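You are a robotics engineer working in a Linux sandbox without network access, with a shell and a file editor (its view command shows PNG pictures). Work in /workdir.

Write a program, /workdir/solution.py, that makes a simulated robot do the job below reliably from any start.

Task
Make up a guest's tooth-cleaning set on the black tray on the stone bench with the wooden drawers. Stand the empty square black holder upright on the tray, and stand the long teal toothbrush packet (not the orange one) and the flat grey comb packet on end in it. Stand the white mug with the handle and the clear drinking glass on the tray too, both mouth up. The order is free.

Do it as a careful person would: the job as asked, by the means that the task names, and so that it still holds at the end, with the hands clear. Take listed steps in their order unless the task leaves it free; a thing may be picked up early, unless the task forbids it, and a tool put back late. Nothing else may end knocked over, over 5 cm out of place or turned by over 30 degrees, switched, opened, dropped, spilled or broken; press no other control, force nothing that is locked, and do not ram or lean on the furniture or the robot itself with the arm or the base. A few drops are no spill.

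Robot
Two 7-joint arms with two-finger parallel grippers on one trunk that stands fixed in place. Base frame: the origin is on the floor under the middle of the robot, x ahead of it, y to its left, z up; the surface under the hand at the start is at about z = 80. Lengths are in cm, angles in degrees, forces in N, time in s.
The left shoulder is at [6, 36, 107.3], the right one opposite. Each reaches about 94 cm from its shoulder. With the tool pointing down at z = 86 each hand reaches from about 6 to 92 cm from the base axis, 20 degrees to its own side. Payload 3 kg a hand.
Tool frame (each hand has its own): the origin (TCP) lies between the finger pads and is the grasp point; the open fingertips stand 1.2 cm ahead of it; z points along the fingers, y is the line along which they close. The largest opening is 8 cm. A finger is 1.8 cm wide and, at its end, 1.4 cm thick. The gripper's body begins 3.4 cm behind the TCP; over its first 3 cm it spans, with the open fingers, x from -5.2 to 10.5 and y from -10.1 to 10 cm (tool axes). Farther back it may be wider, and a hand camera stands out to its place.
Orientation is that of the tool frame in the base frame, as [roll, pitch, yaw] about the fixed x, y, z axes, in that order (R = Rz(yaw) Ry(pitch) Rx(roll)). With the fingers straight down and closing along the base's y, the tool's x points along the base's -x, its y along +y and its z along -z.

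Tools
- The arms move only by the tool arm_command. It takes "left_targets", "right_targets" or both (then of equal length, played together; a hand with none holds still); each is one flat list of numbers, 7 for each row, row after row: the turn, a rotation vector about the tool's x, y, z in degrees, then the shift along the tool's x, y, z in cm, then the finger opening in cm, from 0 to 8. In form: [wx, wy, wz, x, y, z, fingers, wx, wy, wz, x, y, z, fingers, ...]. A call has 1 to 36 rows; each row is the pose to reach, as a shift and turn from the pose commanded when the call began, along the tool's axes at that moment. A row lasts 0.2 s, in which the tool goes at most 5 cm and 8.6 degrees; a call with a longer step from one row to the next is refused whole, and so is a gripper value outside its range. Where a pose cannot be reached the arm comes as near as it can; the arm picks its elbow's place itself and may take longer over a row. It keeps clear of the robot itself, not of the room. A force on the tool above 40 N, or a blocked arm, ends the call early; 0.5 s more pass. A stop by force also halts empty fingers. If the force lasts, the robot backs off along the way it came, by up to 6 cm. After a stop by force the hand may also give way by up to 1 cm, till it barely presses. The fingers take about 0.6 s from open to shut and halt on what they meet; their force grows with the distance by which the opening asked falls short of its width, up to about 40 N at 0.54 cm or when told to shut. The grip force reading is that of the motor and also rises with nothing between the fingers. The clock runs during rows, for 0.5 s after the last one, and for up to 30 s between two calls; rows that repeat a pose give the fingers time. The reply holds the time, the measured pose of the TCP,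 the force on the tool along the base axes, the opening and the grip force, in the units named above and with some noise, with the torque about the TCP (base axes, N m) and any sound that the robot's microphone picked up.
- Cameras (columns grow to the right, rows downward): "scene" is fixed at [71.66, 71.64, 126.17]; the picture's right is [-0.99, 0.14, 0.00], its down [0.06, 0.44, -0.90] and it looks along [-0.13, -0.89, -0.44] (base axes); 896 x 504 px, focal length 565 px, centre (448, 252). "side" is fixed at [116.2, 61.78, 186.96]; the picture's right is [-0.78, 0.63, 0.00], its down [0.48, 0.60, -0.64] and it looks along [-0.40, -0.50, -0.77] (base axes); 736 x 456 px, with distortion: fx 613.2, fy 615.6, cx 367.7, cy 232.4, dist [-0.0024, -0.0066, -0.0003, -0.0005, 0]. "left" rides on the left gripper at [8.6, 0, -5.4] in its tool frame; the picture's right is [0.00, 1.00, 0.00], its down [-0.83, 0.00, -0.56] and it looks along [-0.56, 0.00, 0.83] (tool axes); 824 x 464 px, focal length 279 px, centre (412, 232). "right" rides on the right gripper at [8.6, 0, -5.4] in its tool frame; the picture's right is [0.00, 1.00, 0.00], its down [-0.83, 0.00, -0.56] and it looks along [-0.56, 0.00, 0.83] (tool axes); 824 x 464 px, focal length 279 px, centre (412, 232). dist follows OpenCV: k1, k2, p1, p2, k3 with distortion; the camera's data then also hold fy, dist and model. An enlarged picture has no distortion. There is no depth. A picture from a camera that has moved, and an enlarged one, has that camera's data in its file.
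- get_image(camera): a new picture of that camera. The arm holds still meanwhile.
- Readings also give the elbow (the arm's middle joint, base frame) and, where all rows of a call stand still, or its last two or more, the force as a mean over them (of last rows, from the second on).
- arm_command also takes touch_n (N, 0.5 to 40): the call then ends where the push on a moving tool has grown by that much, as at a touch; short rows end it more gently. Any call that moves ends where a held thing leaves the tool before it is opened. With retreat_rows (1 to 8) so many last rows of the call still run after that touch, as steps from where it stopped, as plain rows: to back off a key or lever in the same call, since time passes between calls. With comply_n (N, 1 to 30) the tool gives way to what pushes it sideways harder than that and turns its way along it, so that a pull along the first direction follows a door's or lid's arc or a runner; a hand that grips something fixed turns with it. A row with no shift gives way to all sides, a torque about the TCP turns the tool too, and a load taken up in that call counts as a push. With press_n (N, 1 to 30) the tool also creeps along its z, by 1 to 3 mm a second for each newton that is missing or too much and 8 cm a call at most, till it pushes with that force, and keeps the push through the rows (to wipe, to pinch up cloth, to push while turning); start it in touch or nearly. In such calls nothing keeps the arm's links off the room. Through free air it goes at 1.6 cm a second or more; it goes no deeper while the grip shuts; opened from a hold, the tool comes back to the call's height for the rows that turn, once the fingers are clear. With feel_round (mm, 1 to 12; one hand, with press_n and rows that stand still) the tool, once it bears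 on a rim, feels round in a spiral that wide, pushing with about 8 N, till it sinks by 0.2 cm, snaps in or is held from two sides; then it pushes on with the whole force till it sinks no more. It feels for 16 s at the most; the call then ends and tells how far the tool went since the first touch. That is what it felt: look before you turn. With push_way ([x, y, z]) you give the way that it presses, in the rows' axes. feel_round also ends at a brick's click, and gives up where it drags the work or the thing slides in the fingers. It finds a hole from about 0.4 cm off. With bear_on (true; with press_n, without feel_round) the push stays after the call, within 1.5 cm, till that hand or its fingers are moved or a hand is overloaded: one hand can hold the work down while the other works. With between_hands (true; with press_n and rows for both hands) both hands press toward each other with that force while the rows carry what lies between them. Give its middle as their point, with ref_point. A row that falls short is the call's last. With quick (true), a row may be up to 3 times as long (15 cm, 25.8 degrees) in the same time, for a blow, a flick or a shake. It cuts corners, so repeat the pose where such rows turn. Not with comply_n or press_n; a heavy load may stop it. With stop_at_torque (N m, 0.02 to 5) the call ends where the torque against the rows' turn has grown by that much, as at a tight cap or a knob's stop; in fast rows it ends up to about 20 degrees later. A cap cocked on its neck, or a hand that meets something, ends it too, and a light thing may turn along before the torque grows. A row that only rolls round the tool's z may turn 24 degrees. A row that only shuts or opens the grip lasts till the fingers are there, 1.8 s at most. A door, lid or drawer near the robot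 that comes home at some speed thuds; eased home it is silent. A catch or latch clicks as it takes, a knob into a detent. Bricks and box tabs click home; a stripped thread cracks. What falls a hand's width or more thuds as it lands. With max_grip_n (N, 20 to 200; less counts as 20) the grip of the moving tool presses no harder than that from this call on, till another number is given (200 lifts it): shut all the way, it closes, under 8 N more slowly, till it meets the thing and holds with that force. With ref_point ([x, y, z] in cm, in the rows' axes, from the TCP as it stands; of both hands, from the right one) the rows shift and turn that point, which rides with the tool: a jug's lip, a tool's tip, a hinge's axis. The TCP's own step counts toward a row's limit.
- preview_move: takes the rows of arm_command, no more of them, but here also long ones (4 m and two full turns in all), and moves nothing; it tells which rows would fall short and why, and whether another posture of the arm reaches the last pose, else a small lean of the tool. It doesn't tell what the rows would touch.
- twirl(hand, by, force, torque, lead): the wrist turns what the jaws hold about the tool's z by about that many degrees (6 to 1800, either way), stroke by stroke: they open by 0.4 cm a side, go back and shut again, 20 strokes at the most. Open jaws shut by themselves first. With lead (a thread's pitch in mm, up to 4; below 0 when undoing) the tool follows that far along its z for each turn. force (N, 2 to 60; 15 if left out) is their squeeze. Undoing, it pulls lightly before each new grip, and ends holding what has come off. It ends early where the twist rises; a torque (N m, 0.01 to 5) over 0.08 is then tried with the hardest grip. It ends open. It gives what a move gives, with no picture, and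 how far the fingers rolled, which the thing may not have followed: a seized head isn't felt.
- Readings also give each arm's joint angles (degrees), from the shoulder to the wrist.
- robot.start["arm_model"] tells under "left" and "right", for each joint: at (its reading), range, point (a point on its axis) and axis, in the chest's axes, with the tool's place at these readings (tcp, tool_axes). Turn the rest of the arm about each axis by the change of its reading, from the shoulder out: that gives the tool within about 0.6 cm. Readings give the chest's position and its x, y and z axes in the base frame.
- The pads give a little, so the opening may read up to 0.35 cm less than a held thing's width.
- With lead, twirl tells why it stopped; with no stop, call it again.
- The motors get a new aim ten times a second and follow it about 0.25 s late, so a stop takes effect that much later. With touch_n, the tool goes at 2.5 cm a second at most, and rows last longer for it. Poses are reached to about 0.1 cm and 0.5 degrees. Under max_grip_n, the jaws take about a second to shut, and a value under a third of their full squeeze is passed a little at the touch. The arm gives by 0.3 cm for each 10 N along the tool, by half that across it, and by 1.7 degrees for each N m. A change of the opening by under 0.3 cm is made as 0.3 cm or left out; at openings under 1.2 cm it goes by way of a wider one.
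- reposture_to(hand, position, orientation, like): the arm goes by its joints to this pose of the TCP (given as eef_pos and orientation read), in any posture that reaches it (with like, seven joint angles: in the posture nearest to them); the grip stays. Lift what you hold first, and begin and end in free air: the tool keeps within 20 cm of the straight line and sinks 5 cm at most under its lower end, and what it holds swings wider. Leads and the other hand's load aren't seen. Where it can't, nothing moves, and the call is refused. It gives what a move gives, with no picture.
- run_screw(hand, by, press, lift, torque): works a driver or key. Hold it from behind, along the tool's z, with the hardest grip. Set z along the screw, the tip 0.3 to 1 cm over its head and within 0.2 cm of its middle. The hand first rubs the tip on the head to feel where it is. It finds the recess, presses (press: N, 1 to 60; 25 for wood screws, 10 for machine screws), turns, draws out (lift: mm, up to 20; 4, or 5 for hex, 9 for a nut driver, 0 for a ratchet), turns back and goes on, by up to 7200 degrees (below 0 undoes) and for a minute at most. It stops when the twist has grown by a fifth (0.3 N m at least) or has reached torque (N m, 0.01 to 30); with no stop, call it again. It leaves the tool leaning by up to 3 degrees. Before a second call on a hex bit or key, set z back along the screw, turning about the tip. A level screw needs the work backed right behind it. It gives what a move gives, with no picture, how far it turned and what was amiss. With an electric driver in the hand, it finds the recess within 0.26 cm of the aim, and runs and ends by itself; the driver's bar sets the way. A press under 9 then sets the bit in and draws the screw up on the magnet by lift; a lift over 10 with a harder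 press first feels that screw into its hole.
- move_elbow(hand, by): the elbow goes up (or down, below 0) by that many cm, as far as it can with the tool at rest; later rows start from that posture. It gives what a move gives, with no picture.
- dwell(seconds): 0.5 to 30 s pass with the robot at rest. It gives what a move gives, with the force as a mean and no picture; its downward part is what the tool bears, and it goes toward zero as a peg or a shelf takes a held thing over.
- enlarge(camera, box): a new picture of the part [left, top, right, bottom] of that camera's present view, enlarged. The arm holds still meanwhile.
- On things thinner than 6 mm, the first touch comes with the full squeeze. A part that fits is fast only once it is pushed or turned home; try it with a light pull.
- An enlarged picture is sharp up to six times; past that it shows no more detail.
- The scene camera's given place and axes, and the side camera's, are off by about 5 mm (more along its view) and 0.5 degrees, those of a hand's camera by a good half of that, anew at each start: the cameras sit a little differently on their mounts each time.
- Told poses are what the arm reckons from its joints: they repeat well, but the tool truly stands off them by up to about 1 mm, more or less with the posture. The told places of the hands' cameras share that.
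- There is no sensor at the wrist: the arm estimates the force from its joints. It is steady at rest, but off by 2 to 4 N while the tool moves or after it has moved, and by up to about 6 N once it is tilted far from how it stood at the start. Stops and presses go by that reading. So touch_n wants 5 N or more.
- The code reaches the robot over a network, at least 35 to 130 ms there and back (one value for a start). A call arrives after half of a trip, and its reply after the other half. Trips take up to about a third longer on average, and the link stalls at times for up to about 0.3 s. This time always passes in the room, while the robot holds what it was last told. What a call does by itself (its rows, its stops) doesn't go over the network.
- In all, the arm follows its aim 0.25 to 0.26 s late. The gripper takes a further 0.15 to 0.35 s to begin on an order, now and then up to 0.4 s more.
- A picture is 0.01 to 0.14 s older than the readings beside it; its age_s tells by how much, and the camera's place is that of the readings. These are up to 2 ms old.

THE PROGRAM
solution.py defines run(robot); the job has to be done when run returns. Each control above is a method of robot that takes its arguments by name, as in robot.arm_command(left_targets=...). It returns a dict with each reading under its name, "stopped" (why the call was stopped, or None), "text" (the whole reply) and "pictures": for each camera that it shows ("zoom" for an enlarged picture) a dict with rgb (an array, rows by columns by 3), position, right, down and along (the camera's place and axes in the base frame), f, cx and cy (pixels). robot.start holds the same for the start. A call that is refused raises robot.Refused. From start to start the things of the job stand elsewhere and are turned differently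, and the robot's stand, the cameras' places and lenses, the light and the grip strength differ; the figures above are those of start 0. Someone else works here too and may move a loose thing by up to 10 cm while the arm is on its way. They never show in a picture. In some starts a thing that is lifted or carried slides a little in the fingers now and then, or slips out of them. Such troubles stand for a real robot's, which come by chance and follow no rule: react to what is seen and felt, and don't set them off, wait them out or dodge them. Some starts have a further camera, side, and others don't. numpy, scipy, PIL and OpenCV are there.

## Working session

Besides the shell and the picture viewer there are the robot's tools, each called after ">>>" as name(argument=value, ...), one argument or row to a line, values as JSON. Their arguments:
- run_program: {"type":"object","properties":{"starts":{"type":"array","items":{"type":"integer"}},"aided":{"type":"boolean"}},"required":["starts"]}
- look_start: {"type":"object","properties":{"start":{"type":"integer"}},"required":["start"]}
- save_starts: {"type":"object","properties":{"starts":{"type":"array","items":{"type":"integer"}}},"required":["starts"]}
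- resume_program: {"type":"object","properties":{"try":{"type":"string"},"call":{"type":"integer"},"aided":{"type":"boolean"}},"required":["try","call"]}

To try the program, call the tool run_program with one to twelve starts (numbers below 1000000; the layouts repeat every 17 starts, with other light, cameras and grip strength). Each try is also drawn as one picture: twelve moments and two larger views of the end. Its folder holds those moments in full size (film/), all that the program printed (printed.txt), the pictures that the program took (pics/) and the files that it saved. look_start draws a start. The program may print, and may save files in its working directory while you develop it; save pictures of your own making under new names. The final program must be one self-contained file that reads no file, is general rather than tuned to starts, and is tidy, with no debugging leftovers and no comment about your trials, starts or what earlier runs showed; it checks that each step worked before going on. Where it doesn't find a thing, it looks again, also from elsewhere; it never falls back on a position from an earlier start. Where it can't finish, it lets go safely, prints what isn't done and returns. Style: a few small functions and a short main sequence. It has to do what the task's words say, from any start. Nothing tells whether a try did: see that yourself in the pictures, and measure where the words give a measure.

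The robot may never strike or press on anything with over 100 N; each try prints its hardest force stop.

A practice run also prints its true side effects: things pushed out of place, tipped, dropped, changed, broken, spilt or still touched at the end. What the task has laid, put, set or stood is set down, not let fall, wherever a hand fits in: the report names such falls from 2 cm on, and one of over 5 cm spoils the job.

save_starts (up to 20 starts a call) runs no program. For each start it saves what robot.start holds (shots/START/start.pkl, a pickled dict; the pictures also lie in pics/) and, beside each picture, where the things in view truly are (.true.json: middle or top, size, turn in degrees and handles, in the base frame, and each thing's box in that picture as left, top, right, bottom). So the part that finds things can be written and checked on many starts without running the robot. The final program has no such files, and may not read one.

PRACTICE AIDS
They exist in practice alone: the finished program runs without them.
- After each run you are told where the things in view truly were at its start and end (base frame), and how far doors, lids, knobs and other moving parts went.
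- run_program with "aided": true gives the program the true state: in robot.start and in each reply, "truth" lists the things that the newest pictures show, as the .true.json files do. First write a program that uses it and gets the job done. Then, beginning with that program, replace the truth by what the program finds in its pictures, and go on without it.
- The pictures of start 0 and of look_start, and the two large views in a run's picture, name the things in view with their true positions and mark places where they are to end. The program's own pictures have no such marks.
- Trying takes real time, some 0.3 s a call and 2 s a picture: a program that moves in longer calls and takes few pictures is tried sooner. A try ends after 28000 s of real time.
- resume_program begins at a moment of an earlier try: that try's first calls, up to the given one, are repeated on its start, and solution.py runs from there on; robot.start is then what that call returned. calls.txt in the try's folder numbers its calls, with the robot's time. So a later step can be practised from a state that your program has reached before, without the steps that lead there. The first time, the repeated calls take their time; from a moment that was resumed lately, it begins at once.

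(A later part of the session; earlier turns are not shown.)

```bash
cd /workdir/dev; ls; cat mk.sh; cat p1_head.py
```

```text
aided1.py
base.py
brief.sh
calib.py
cams.pkl
crop_held.py
data.py
ev_confirm.py
ev_global.py
ev_handle.py
ev_held.py
ev_slant.py
ev_stand.py
ev_survey.py
geo.py
harness.py
lst.py
m1.png
m2.png
mk.sh
mk_truth.sh
mont.py
mshow.py
old15
overlay.py
p1_head.py
p2_truth.py
p2a_vision.py
p2b_scene.py
p3_plan.py
p8_drop.py
p9_debug.py
show.py
slant_shots.pkl
t1.py
t2.py
t3.py
tile.py
vis.py
cd /workdir/dev; cat p1_head.py > ../solution.py; printf '\n\n' >> ../solution.py; cat p2a_vision.py >> ../solution.py; printf '\n\n' >> ../solution.py; cat p2b_scene.py >> ../solution.py; printf '\n\n' >> ../solution.py; cat p3_plan.py >> ../solution.py
[ "$1" = clean ] || cat p9_debug.py >> ../solution.py
[ "$1" = drop ] && { echo "VICTIMS = $2" >> ../solution.py; cat p8_drop.py >> ../solution.py; }
true
"""Make up a tooth-cleaning set: holder, mug and glass on the tray, two packets on end in the holder.

The robot looks over the bench with a hand's camera, takes one step and looks again, until nothing is left to do.
Things are found by fitting their outlines to the pictures. Vessels are pinched by the wall and carried low;
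packets are taken by one end, swung upright and lowered into the holder.

A hand's pose is (x, y, z, yaw, tilt): fingers down, tilted towards the heading `yaw`.
A thing's place is (x, y, z, yaw, ahead, left): its middle, its heading and how it leans from there.
Lengths are in cm and angles in degrees, in the base frame.
"""
from collections import Counter, namedtuple
from itertools import combinations, islice, product

import cv2
import numpy as np
from scipy import ndimage
from scipy.spatial.transform import Rotation

BENCH = 80.0
TRAY_FLOOR = 0.4
SIZE = {  # length, width, height
    'tray': (30.0, 20.0, 1.8), 'holder': (8.4, 7.5, 9.7), 'mug': (8.1, 8.1, 9.5),
    'glass': (7.9, 7.9, 9.2), 'toothbrush': (22.8, 4.7, 1.4), 'comb': (19.0, 3.6, 0.6)}
WALL = {'holder': 0.4, 'mug': 0.5, 'glass': 0.25}
CUPS, VESSELS, PACKETS = ('mug', 'glass'), ('mug', 'glass', 'holder'), ('toothbrush', 'comb')
HANDLE_REACH = 7.8
COLOUR = {  # log brightness, green over red and blue over green, relative to the bench; and the tolerances
    'tray': ((-2.0, -0.03, 0), (1.0, 0.3, 0.3)), 'holder': ((-3.0, 0, 0.1), (1.3, 1, 1)),
    'toothbrush': ((-0.5, 0.6, 0.2), (1.5, 0.4, 0.2)), 'comb': ((-0.6, 0.08, 0), (1.0, 0.06, 0.15)),
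    'mug': ((-0.2, 0, 0), (1.2, 0.15, 0.2)), 'bench': ((0, -0.02, -0.02), (0.7, 0.12, 0.16))}
SLOTS = np.array([(8.1, -3.2), (0.0, 3.6), (-8.5, -3.6)])  # on the tray; the holder takes the first

SHOULDER = {'left': np.array([6, 36, 107.3]), 'right': np.array([6, -36, 107.3])}
TWIST = {'left': (-190, 100), 'right': (-100, 190)}
PARK = {'left': (28, 44, 110, 0, 0), 'right': (50, -38, 114, 0, 0)}
STATIONS = (  # for the right hand's camera: a round of the bench, and a second one if something is missing
    [(58, 8, 112, 0, -5), (71, -10, 112, -60, 0), (60, -16, 113, 0, -5), (60, -42, 113, 0, -5), (76, -32, 112, 70, 0)],
    [(66, -44, 113, 110, 0), (72, -26, 112, 0, 0), (66, -4, 112, 45, 0), (52, 12, 114, -30, 0)])
WRIST = 20.7  # behind the TCP
SAFE_Z = 110.0  # an empty hand travels this high
CARRY_HEIGHTS = (4.3, 12.0)  # of a thing's underside: over the tray's rim, or else over the vessels too
PINCH_OPENING = 3.0
END_GRIP, END_TILT = 2.5, 14.0  # how far from its end and how slanted a packet is taken to stand it up
WALL_GAP = {'toothbrush': 0.55, 'comb': 0.38}  # from a packet's foot to the holder's wall that it leans on
MOST_STEPS = 20
BLURS = (6, 6, 2.5, 2.5, 1, 1, 1)  # pixels, from a coarse to a fine look
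FOUND = 0.18  # the least match at which a thing counts as seen
Model = namedtuple('Model', 'outline core colour')
RNG = np.random.default_rng(0)


# ---------------------------------------------------------------- geometry

def wrap(angle, period=360):
    return (angle + period / 2) % period - period / 2


def heading(yaw):
    return np.stack([np.cos(np.radians(yaw)), np.sin(np.radians(yaw))], -1)


def turned(xy, yaw):
    (x, y), (c, s) = parts(xy), parts(heading(yaw))
    return columns(c * x - s * y, s * x + c * y)


def grid(*ranges):
    return np.stack(np.meshgrid(*ranges, indexing='ij'), -1).reshape(-1, len(ranges)).astype(float)


def columns(*values):
    return np.stack(np.broadcast_arrays(*values), -1).astype(float)


def parts(vectors):
    return np.moveaxis(vectors, -1, 0)


def norm(vectors):
    return np.linalg.norm(vectors, axis=-1)


def axes(pose):
    """Rotation matrices of hand poses or of things' places."""
    pose = np.asarray(pose, float)
    angles = pose[..., [3, 5, 4]] * (1, -1, 1) if pose.shape[-1] == 6 else columns(pose[..., 3], 0, 180 - pose[..., 4])
    return Rotation.from_euler('ZXY', angles.reshape(-1, 3), degrees=True).as_matrix().reshape(*angles.shape, 3)


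def to_base(pose, points):
    return np.asarray(points) @ np.swapaxes(axes(pose), -1, -2) + np.asarray(pose)[..., None, :3]


def raised(pose, dz):
    pose = np.array(pose, float)
    pose[..., 2] += dz
    return pose


def spun(place, by):
    """The place turned about the thing's own upright."""
    return columns(*parts(place[..., :3]), place[..., 3] + by, *parts(turned(place[..., 4:], -by)))


def lean(place, yaw):
    """How far the thing leans towards that heading."""
    return turned(place[..., 4:], place[..., 3] - yaw)[..., 0]


def carried(pose, start, goal):
    """The hand's pose once the thing that it holds has gone from one place to another."""
    held_at = ((pose[..., :3] - start[:3]) @ axes(start))[..., None, :]
    yaw = pose[..., 3] + goal[..., 3] - start[3]
    tilt = pose[..., 4] + lean(start, pose[..., 3]) - lean(goal, yaw)
    return columns(*parts(to_base(goal, held_at)[..., 0, :]), yaw, tilt)


def sampled(way, count):
    """Points along the legs of one or many ways."""
    share = np.linspace(0, 1, count)[:, None]
    points = way[..., :-1, None, :] * (1 - share) + way[..., 1:, None, :] * share
    return points.reshape(*way.shape[:-2], -1, way.shape[-1])


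def lines(starts, ends, count):
    return sampled(np.stack(np.broadcast_arrays(starts, ends), -2), count)


def resting(name, x, y, yaw, floor=0.0):
    return columns(x, y, BENCH + floor + SIZE[name][2] / 2, yaw, 0, 0)


def footprint(name):
    """Points round the thing's underside, in its own frame."""
    length, width, height = SIZE[name]
    if name in CUPS:
        xy = length / 2 * heading(np.arange(0, 360, 30))
        xy = np.vstack([xy, [[HANDLE_REACH, 0]]]) if name == 'mug' else xy
    else:
        xy = grid(np.linspace(-length / 2, length / 2, int(length / 4) + 1), [-width / 2, 0, width / 2])
    return columns(*xy.T, -height / 2)


def hand_points(opening=None):
    """Points on the front of the gripper's body and its camera, or with an opening on the fingertips."""
    if opening is not None:
        sides = opening / 2 + np.array([0, 1.4])
        return grid([-0.9, 0.9], np.r_[sides, -sides], [1.2])
    return np.vstack([grid(np.linspace(-5.2, 5.2, 4), np.linspace(-10, 10, 7), [-3.4]),
                      grid([8, 10.5], [-2.5, 2.5], [-3.4])])


def spare_reach(side, poses):
    """How much farther the arm could stretch; negative also where the wrist cannot turn that far."""
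    along_tool = axes(poses)[..., 2]
    flange = poses[..., :3] - WRIST * along_tool - SHOULDER[side]
    along = (flange * along_tool).sum(-1)
    stretch = np.hypot(along, np.sqrt(norm(flange) ** 2 - along ** 2) - 8.8)
    twist = poses[..., 3] - np.degrees(np.arctan2(flange[..., 1], flange[..., 0]))
    return np.minimum(70.5 - stretch, np.minimum(twist - TWIST[side][0], TWIST[side][1] - twist))


# ---------------------------------------------------------------- one arm

class Hand:
    def __init__(self, robot, side):
        self.robot, self.side, self.opening, self.pose = robot, side, 8.0, np.zeros(5)
        self.home_joints = robot.start[side + '_joint angles']
        self.read(robot.start)
        self.camera_shift = camera_shift(self, robot.start['pictures'][side])

    def look(self):
        return View(self.robot.get_image(camera=self.side)['pictures'][self.side], self, self.camera_shift)

    def holding(self):
        return self.opening == 0 and self.width > 0.1

    def read(self, reply):
        self.axes = Rotation.from_euler('xyz', reply[self.side + '_orientation'], degrees=True).as_matrix()
        yaw = np.degrees(np.arctan2(-self.axes[0, 1], self.axes[1, 1]))
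        tilt = np.degrees(np.arctan2(-self.axes[2, 0], -self.axes[2, 2]))
        self.pose = np.r_[reply[self.side + '_eef_pos'], self.pose[3] + wrap(yaw - self.pose[3]), tilt]
        self.width, self.stopped = reply[self.side + '_grip_width'], reply['stopped']

    def command(self, rows, **options):
        self.read(self.robot.arm_command(**{self.side + '_targets': np.ravel(rows).tolist()}, **options))

    def move(self, *way, step=4.0, turn=7.0, **options):
        """Go through the poses in straight lines; true if the hand got to the last one."""
        poses = [self.pose]
        for goal in np.array(way, float):
            change = goal - poses[-1]
            count = int(max(norm(change[:3]) / step, norm(change[3:]) / turn)) + 1
            poses += list(np.linspace(poses[-1], goal, count + 1)[1:])
        poses = np.array(poses[1:])
        while len(poses):
            count = int(np.cumprod(norm(poses[:36, 3:] - self.pose[3:]) < 150).sum())
            now, poses = poses[:count], poses[count:]
            turns = Rotation.from_matrix(self.axes.T @ axes(now)).as_rotvec(degrees=True)
            shifts = (now[:, :3] - self.pose[:3]) @ self.axes
            self.command(np.c_[turns, shifts, np.full(count, self.opening)], **options)
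            miss = self.pose - now[-1]
            if self.stopped or norm(miss[:3]) > 0.7 or norm(miss[3:]) > 1.5:
                return False
        return True

    def travel(self, pose):
        """Go up, across and down, drawing the hand in where the arm is too short at that height."""
        pose = np.array(pose, float)
        way = np.array([self.pose, pose])
        way[:, 2] = np.maximum(way[:, 2], SAFE_Z)
        way = sampled(way, 4)
        inward = SHOULDER[self.side][:2] - way[:, :2]
        way[:, :2] += inward / norm(inward)[:, None] * np.clip(-1.2 * spare_reach(self.side, way), 0, 12)[:, None]
        return self.move(*way, pose)

    def lower(self, pose, step=0.25):
        """Feel the way down to the pose; returns how far above it the hand came to rest."""
        for touch in (6, 8, 8):
            before = self.pose[2]
            self.move(pose, step=step, touch_n=touch)
            if self.pose[2] - pose[2] < 0.6 or before - self.pose[2] < 0.35:
                break
        return self.pose[2] - pose[2]

    def grip(self, opening):
        self.opening = opening
        self.command([0, 0, 0, 0, 0, 0, opening])

    def let_go(self, opening):
        self.grip(opening)
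        self.move(raised(self.pose, 4), step=1.5)

    def park(self):
        if norm(self.pose - PARK[self.side]) > 2 and not self.travel(PARK[self.side]):
            self.read(self.robot.reposture_to(hand=self.side, position=list(PARK[self.side][:3]),
                                              orientation=[180, 0, 180], like=self.home_joints))
            self.pose[3] = wrap(self.pose[3])
```

```bash
cd /workdir/dev; cat p2a_vision.py; cat p2b_scene.py
```

```text
# ---------------------------------------------------------------- seeing

def edge(start, end, count, seen_from=(0, 0, 0), radius=0.0):
    """Samples of a straight edge, or of a tube's outline: point, direction, the side it shows on, radius."""
    points = np.linspace(start, end, 2 * count + 1)[1::2]
    return [(*point, *np.subtract(end, start), *seen_from, radius) for point in points]


def cup_outline(name):
    top, rim, foot = SIZE[name][2] / 2, (SIZE[name][0] - WALL[name]) / 2, SIZE[name][0] / 2 - 0.3
    rows = []
    for side, (c, s) in product((1, -1), heading(np.arange(0, 360, 20))):
        rows += [(rim * c, rim * s, top, -s, c, 0, 0, 0, 0, side * WALL[name] * 0.45)]
        rows += [(foot * c, foot * s, 0.4 - top, -s, c, 0, *np.array([c, s, 0]) * (name == 'mug'), 0)] * (side > 0)
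    for side in (1, -1):
        rows += edge((0, 0, -top), (0, 0, 0), 4, radius=side * (foot + 0.1))
        rows += edge((0, 0, 0), (0, 0, top), 4, radius=side * (foot + 0.25))
        for c, s in heading(np.arange(-100, 101, 25)) if name == 'mug' else []:
            x, z = 5.3 + 1.85 * c, 0.8 + 2.6 * s
            rows += [(x, 0, z, -1.85 * s, 0, 2.6 * c, top - z, 0, x - rim, side * 0.62)]
    return rows


def box_outline(name):
    length, width, height = SIZE[name]
    top = 0 if name in PACKETS else height / 2
    width = width - 0.45 if name == 'toothbrush' else width
    corners, rows = np.array([(1, -1), (1, 1), (-1, 1), (-1, -1)]) * (length / 2, width / 2), []
    for a, b in zip(corners, np.roll(corners, -1, 0)):
        rows += edge((*a, top), (*b, top), 12 if name == 'tray' else 8)
        if name == 'holder':
            rows += edge((*a, 0.25 - top), (*b, 0.25 - top), 4, seen_from=(*(a + b), 0))
            rows += edge((*a, -top), (*a, top), 4, seen_from=(*a, 4))
    return rows


def pads_outline():
    """The open fingers' black pads, in the tool frame."""
    corners = np.array([(0.87, 4.25, 0.89), (0.87, 5.02, 0.89), (0.87, 5.02, -0.6),
                        (0.87, 4.9, -0.6), (-0.87, 4.9, -0.64), (-0.87, 4.2, -0.64)])
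    return [row for side, i in product((1, -1), (0, 1, 3, 4)) for row in edge(*corners[i:i + 2] * (1, side, 1), 8)]


def model(name, standing=False):
    """A thing's outline, points inside it and its colour; of a standing packet the part above the holder."""
    outline = np.array(cup_outline(name) if name in CUPS else box_outline(name))
    outline[:, 3:6] /= norm(outline[:, 3:6])[:, None]
    core = grid(np.linspace(-0.42, 0.42, 5), [-0.25, 0.25], [-0.25, 0.25]) * SIZE[name]
    if not standing:
        return Model(outline, core, COLOUR.get(name))
    rim, (colour, tolerance) = SIZE['holder'][2] - SIZE[name][0] / 2, COLOUR[name]
    return Model(outline[outline[:, 0] > rim], core[core[:, 0] > rim], (colour, np.maximum(tolerance, 0.16)))


def edge_maps(tone):
    """For each blur a complex picture: the edges' doubled directions, faint edges as strong as bold ones."""
    slope = ((cv2.Sobel(tone, -1, 1, 0) + 1j * cv2.Sobel(tone, -1, 0, 1)) ** 2).sum(-1)
    strength = abs(slope) + 1e-9
    crest = cv2.morphologyEx(strength, cv2.MORPH_TOPHAT, np.ones((7, 7)))
    edges = slope / strength * crest / (cv2.dilate(strength, np.ones((5, 5))) + 6 * np.median(strength))
    return {blur: ndimage.gaussian_filter(edges, blur) * np.hypot(1, blur) for blur in set(BLURS)}


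class View:
    """A picture of a hand's camera, as edge directions and as colours relative to the bench's."""

    def __init__(self, picture, hand, shift=(0, 0, 0)):
        self.origin = picture['position'] + hand.axes @ shift
        self.axes = np.array([picture[key] for key in ('right', 'down', 'along')]).T
        self.focal, self.centre = picture['f'], picture['cx'] + 1j * picture['cy']
        tone = cv2.GaussianBlur(np.log(picture['rgb'].astype(np.float32) + 8), (0, 0), 0.8)
        self.open = self.clear_of(hand, tone.shape[:2])
        self.edges, self.colours = edge_maps(tone), self.colours_of(tone)

    def clear_of(self, hand, shape):
        """The part of the picture that the gripper does not hide."""
        mask = np.zeros(shape, np.uint8)
        mask[1:int(self.centre.imag + 0.75 * self.focal), 1:-1] = 1
        finger = np.vstack([grid([-1.0, 1.0], [-0.1, 1.5], [1.1]), grid([-1.4, 1.4], [0.6, 3.2], [-3.4])])
        for side in (1, -1):
            corners = self.project(to_base(hand.pose, (finger + (0, hand.width / 2, 0)) * (1, side, 1)))
            cv2.fillConvexPoly(mask, cv2.convexHull(columns(corners.real, corners.imag).astype(np.int32)), 0)
        return mask

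    def colours_of(self, tone):
        bench, shown = self.sample(tone, self.project(grid(np.arange(58, 85), np.arange(-50, 50), [BENCH])))
        bench = bench[shown * bench[:, 1] >= np.median(bench[shown > 0, 1])] if shown.any() else tone[0]
        red, green, blue = parts(tone - np.median(bench, 0))
        return cv2.GaussianBlur(np.dstack([green, green - red, blue - green]), (0, 0), 1.5)

    def pixels(self, rays):
        return self.centre + self.focal * (rays[..., 0] + 1j * rays[..., 1]) / np.maximum(rays[..., 2], 0.1)

    def project(self, points):
        return self.pixels((points - self.origin) @ self.axes)

    def sample(self, image, pixels):
        rows = np.clip(pixels.imag + 0.5, 0, len(image) - 1).astype(int)
        cols = np.clip(pixels.real + 0.5, 0, image.shape[1] - 1).astype(int)
        return image[rows, cols], self.open[rows, cols]

    def edge_fit(self, outline, places, blur):
        """How well the picture's edges run along the outline at these places, and how much of it shows."""
        turn = np.swapaxes(axes(places), -1, -2) @ self.axes
        rays = outline[:, :3] @ turn + (places[..., None, :3] - self.origin) @ self.axes
        along, facing = outline[:, 3:6] @ turn, ((outline[:, 6:9] @ turn) * rays).sum(-1) <= 0
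        aside, radius = np.cross(along, rays), outline[:, 9]
        rays += aside * (radius / np.sqrt(np.maximum(norm(aside) ** 2 - radius ** 2, 1)))[..., None]
        pixels = self.pixels(rays)
        direction = self.pixels(rays + 0.001 * along) - pixels + 1e-9
        found, shown = self.sample(self.edges[blur], pixels)
        agreement = -(found * direction.conj() / direction).real
        return np.array([(agreement * shown * facing).mean(-1), (shown * facing).mean(-1)])

    def colour_fit(self, points, colour, tolerance):
        seen, shown = self.sample(self.colours, self.project(points))
        likeness = 1 / (1 + norm((seen - colour) / tolerance) ** 4)
        return np.array([(likeness * shown).mean(-1), shown.mean(-1)])

    def bare(self, points):
        """Where the plain top of the bench shows."""
        busy, _ = self.sample(cv2.GaussianBlur(abs(self.edges[1]), (0, 0), 4), self.project(points))
        return (self.colour_fit(points[..., None, :], *COLOUR['bench'])[0] > 0.5) & (busy < 0.06)


def pooled(fits):
    """The mean fit over what the views show; lower where they show little."""
    total, shown = sum(fits)
    return total / (shown + 0.15)


def colour_match(views, thing, places):
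    if thing.colour is None:
        return np.ones(places.shape[:-1])
    points = to_base(places, thing.core)
    return pooled(view.colour_fit(points, *thing.colour) for view in views)


def match(views, thing, places, blur):
    edges = pooled(view.edge_fit(thing.outline, places, blur) for view in views)
    return edges * (0.25 + 0.75 * colour_match(views, thing, places))


def refine(views, thing, places, spread):
    """Climb from each place to the best match near it; returns the places and their matches."""
    for blur, scale in zip(BLURS, (1, 0.6, 0.4, 0.25, 0.15, 0.1, 0.05)):
        trials = places[:, None] + RNG.normal(size=(len(places), 40, 6)) * spread * scale
        trials[:, 0] = places
        scores = match(views, thing, trials, blur)
        places = trials[range(len(places)), scores.argmax(1)]
    return places, scores.max(1)


def likeliest(views, thing, places, apart=2.5):
    """A few of the places, well apart, that match best at a coarse look."""
    places = places[np.argsort(-colour_match(views, thing, places))[:4000]]
    scores, chosen = match(views, thing, places, BLURS[0]), []
    for _ in range(6):
        chosen.append(places[scores.argmax()])
        scores[norm(places[:, :3] - chosen[-1][:3]) < apart] = -1
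    return np.array(chosen)


def with_handle(views, places):
    """Turn a mug's places to where its handle shows; a handle that should show and doesn't counts against."""
    outline, turns = model('mug').outline, spun(places[:, None], np.arange(0, 360, 6))
    agreement, shown = sum(view.edge_fit(outline[outline[:, 0] > 4.5], turns, 1) for view in views)
    return turns[range(len(places)), (agreement - 0.08 * shown).argmax(1)]


def fitted(views, name, places, spread):
    """The best matches of a thing near some of these places, as pairs of place and match."""
    thing = model(name)
    places, _ = refine(views, thing, places, spread)
    if name == 'mug':
        places = with_handle(views, places)
    if name == 'holder':
        places = np.vstack([places, spun(places, 90)])
    return list(zip(*refine(views, thing, places, spread / 2)))


def camera_shift(hand, picture):
    """How far the camera sits from its told place, judging by where it sees the open fingers."""
    view, pads = View(picture, hand), Model(np.array(pads_outline()), None, None)
    view.open[:] = 1
    tool = np.r_[hand.pose[:4], 180 - hand.pose[4], 0]
    places = likeliest([view], pads, tool + grid(*[np.arange(-0.9, 1, 0.15)] * 3, [0], [0], [0]), apart=0.25)
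    places, scores = refine([view], pads, places, np.array([0.12, 0.12, 0.12, 0, 0, 0]))
    return (tool - places[scores.argmax()])[:3] @ hand.axes


def tip_at(name, slant):
    """Where in the tool frame the far end of a packet is that hangs in the fingers at that slant."""
    along, across = parts((SIZE[name][0] - END_GRIP) * heading(slant))
    return columns(-along, 0, across + 1.3 - SIZE[name][2] / 2)


def hanging_slant(view, hand, name):
    """The held packet's slant, from where it ends against the black holder under it; or None."""
    slants = END_TILT + np.arange(-12, 26, 0.25)
    strips = tip_at(name, slants)[:, None] + grid([0], np.linspace(-0.35, 0.35, 15), [-0.35]) * SIZE[name]
    colours, _ = view.sample(view.colours, view.project(to_base(hand.pose, strips)))
    signal = colours @ ((0, 2, 0) if name == 'toothbrush' else (1, 0, 0))
    steps = [(signal[i + 2:i + 12].min(0) - signal[i - 5:i - 1].max(0)).mean() for i in range(5, len(slants) - 12)]
    return slants[5 + np.argmax(steps)] if max(steps) > 0.3 else None

# ---------------------------------------------------------------- what stands where

def spread(name):
    """How far a thing's place is varied when it is fitted to the pictures."""
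    return np.array([0.8, 0.8, 0, {'glass': 0, 'holder': 10}.get(name, 4), 0, 0])


def yaws_of(name):
    return [0] if name in CUPS else np.arange(0, 180, 15 if name == 'holder' else 6)


def outside(name, place, points):
    """How far the points are from the thing, seen from above; negative inside it."""
    local = turned(points[..., :2] - place[:2], -place[3])
    if name in CUPS:
        handle = norm(np.maximum(abs(local - (5.6, 0)) - (1.4, 0), 0)) - 0.7
        return np.minimum(norm(local) - SIZE[name][0] / 2, handle if name == 'mug' else np.inf)
    beyond = abs(local) - np.array(SIZE[name][:2]) / 2
    return norm(np.maximum(beyond, 0)) + np.minimum(beyond.max(-1), 0)


def best_choice(options):
    """From each list of places and matches one place or None: the best matches that are not in each other's way."""
    def apart(choice):
        places = [place for place, _ in choice if place is not None]
        return all(norm(a[:2] - b[:2]) > 6 for a, b in combinations(places, 2))

    choices = filter(apart, product(*[found + [(None, FOUND)] for found in options]))
    return [place for place, _ in max(choices, key=lambda choice: sum(score for _, score in choice))]


class Scene:
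    """The things' places and the free parts of the bench, as the hands' cameras have shown them."""

    cells = grid(np.arange(40, 112), np.arange(-80, 60), [BENCH]).reshape(72, 140, 3)

    def __init__(self, hands):
        self.hands, self.places, self.standing, self.slots = hands, {}, set(), {}
        self.attempts, self.alarms = Counter(), Counter()

    def survey(self, view=None):
        """Look over the bench, from further stations too if something is missing."""
        hand, known, views = self.hands['right'], self.places, [view] if view else []
        self.hands['left'].park()
        hand.opening = 8.0
        for stations in STATIONS:
            for station in stations:
                hand.travel(station)
                views.append(hand.look())
            self.find_all(views, known)
            if len(self.places) == len(SIZE):
                break

    def find_all(self, views, known):
        """Find the bench's front and right end, the things on it, and what else is in the way."""
        bare = ndimage.binary_opening(np.any([view.bare(self.cells) for view in views], 0), np.ones((3, 3)))
        self.front = self.cells[np.argmax(bare.sum(1) > 25), 0, 0] - 1
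        self.end = self.cells[0, np.argmax(bare.sum(0) > 8), 1] - 1
        self.places = {}
        for names in ('tray',), VESSELS, ('toothbrush',), ('comb',):
            places = best_choice([self.candidates(views, name, known.get(name)) for name in names])
            self.places.update((name, place) for name, place in zip(names, places) if place is not None)
        if 'tray' in self.places and 'tray' in known:
            self.places['tray'][3] = known['tray'][3] + wrap(self.places['tray'][3] - known['tray'][3], 180)
        self.standing = {name for name in PACKETS if name in self.places and self.places[name][4] < -45}
        other = ~bare & np.all([outside(name, place, self.cells) > 2.5 for name, place in self.places.items()], 0)
        self.to_other = ndimage.distance_transform_edt(~other) - 0.5
        self.to_back_row = ndimage.distance_transform_edt(~(other & (self.cells[..., 0] > self.front + 27))) - 0.5

    def settled(self, name, x, y, yaw):
        """Places of a thing that rests on the bench or, where the tray is, on that."""
        over_tray = 'tray' in self.places and outside('tray', self.places['tray'], columns(x, y)) < 0
        return resting(name, x, y, yaw, TRAY_FLOOR * over_tray)

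    def candidates(self, views, name, before):
        """Where the thing may be, each place with its match; the place where it was has a head start."""
        found = self.at_rest(views, name, before)
        if name in VESSELS and 'tray' in self.places:
            found += self.on_rim(views, name)
        if before is not None:
            found = [(place, score + 0.07 * (norm(place[:2] - before[:2]) < 2)) for place, score in found]
        if name in PACKETS and 'holder' in self.places:
            found += self.in_holder(views, name)
        return found

    def at_rest(self, views, name, before):
        """The places, with their matches, at which the thing may rest flat on the bench or the tray."""
        step = 1 if name in CUPS else 1.5
        area = grid(np.arange(self.front + 1, self.front + 34, step), np.arange(self.end + 1, 45, step), yaws_of(name))
        places = likeliest(views, model(name), self.settled(name, *area.T))
        if before is not None:
            places = np.vstack([places, self.settled(name, *before[[0, 1, 3]])])
        return fitted(views, name, places, spread(name))

    def on_rim(self, views, name):
        """The places, with their matches, at which the vessel may lean on the tray's rim."""
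        tray = self.places['tray']
        x, y, yaw, slope = grid(np.arange(-20, 21), np.arange(-15, 16), yaws_of(name), [-24, -14, 20]).T
        xy = columns(x, y)
        outward = np.sign(xy) * (abs(xy) > np.array(SIZE['tray'][:2]) / 2 - 5)
        places = columns(*(tray[:2] + turned(xy, tray[3])).T, BENCH + 1.2 + SIZE[name][2] / 2, yaw,
                         *turned(slope[:, None] * outward, tray[3] - yaw).T)
        places = likeliest(views, model(name), places[outward.any(1)])
        found = fitted(views, name, places, spread(name) + (0, 0, 0.3, 0, 4, 4))
        return [(place, score - 0.02) for place, score in found if 7 < norm(place[4:]) < 40]

    def in_holder(self, views, name):
        """The places, with their matches, at which the packet may be standing in the holder."""
        holder, length, thing = self.places['holder'], SIZE[name][0], model(name, standing=True)
        foot, aside, yaw, ahead, left = grid(np.arange(-3, 4, 1.5), [-1.5, 0, 1.5], [0, 90],
                                             np.arange(-35, 36, 5), np.arange(-12, 13, 6)).T
        places = columns(*(holder[:2] + turned(columns(foot, aside), holder[3] + yaw)).T,
                         holder[2] - SIZE['holder'][2] / 2 + WALL['holder'], holder[3] + yaw, ahead - 90, left)
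        places[:, :3] += length / 2 * axes(places)[..., 0]
        places = likeliest(views, thing, places, apart=1.5)
        for scale in (1, 0.5):
            places, scores = refine(views, thing, places, np.array([0.6, 0.6, 0.2, 8, 3, 3]) * scale)
        inside = outside('holder', holder, to_base(places, [[SIZE['holder'][2] - length / 2, 0, 0]])[:, 0]) < 0.3
        return list(zip(places[inside], scores[inside]))

    def seen_again(self, view, name, doubt=0.04):
        """The thing's place in this view, or None if it has moved; each alarm makes the next need more proof."""
        thing, before = model(name), self.places[name]
        shifts = np.arange(-12, 12.1, 1.5)
        around = before + grid(shifts, shifts, [0], np.arange(-3, 4) * 2 * spread(name)[3], [0], [0])
        free = norm(around[:, :2] - before[:2]) > 2
        for other in set(self.places) - {name, 'tray'} if name != 'tray' else ():
            free &= outside(other, self.places[other], around) > 0
        _, elsewhere = refine([view], thing, likeliest([view], thing, around[free]), spread(name) * 0.6)
        places, scores = refine([view], thing, np.array([before] * 4), spread(name) * 0.4)
        moved = elsewhere.max() > scores.max() + doubt * (1 + self.alarms[name])
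        self.alarms[name] += moved
        return None if moved else places[scores.argmax()]

    def on_tray(self, name):
        if name not in self.places or 'tray' not in self.places or self.places[name][4:].any():
            return False
        base = to_base(self.places[name], footprint(name))
        return outside('tray', self.places['tray'], base[norm(base[:, :2] - self.places[name][:2]) < 6]).max() < -0.4

    def left_to_do(self):
        done = self.standing | set(filter(self.on_tray, VESSELS))
        return [name for name in VESSELS + PACKETS if name not in done]

    def off_slot(self, name):
        tray = self.places['tray']
        return norm(tray[:2] + turned(self.slots[name], tray[3]) - self.places[name][:2]) > 1.5

    def variety(self, name, shape):
        """Chance terms for merits, so that a thing which has taken several attempts is tried another way."""
        return RNG.normal(size=shape) * 0.5 * max(0, self.attempts[name] - 1)

    def distances(self, points, skip):
        """For each thing, how far the points are from it and how high it reaches."""
        for name, place in self.places.items():
            if name in self.standing:
                yield norm(points[..., :2] - place[:2]) - 4, BENCH + SIZE[name][0] + 1
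            elif name != skip:
                yield outside(name, place, points), place[2] + SIZE[name][2] / 2

    def look_up(self, table, points):
        return ndimage.map_coordinates(table, parts(points[..., :2] - self.cells[0, 0, :2]), order=1, mode='nearest')

    def gap(self, points, skip):
        """The least room between each set of points and the things, the back row and the walls."""
        obstacles = [*self.distances(points, skip), (self.look_up(self.to_back_row, points), BENCH + 9)]
        gaps = [np.maximum(distance, 2 * (points[..., 2] - top)) for distance, top in obstacles]
        return np.min(gaps + [self.front + 45 - points[..., 0], points[..., 1] - self.end + 11], 0).min(-1)

    def bare_room(self, points, skip):
        """How much bare bench lies round each set of points."""
        to_things = [distance for distance, _ in self.distances(points, skip)]
        return np.min(to_things + [self.look_up(self.to_other, points)], 0).min(-1)
```

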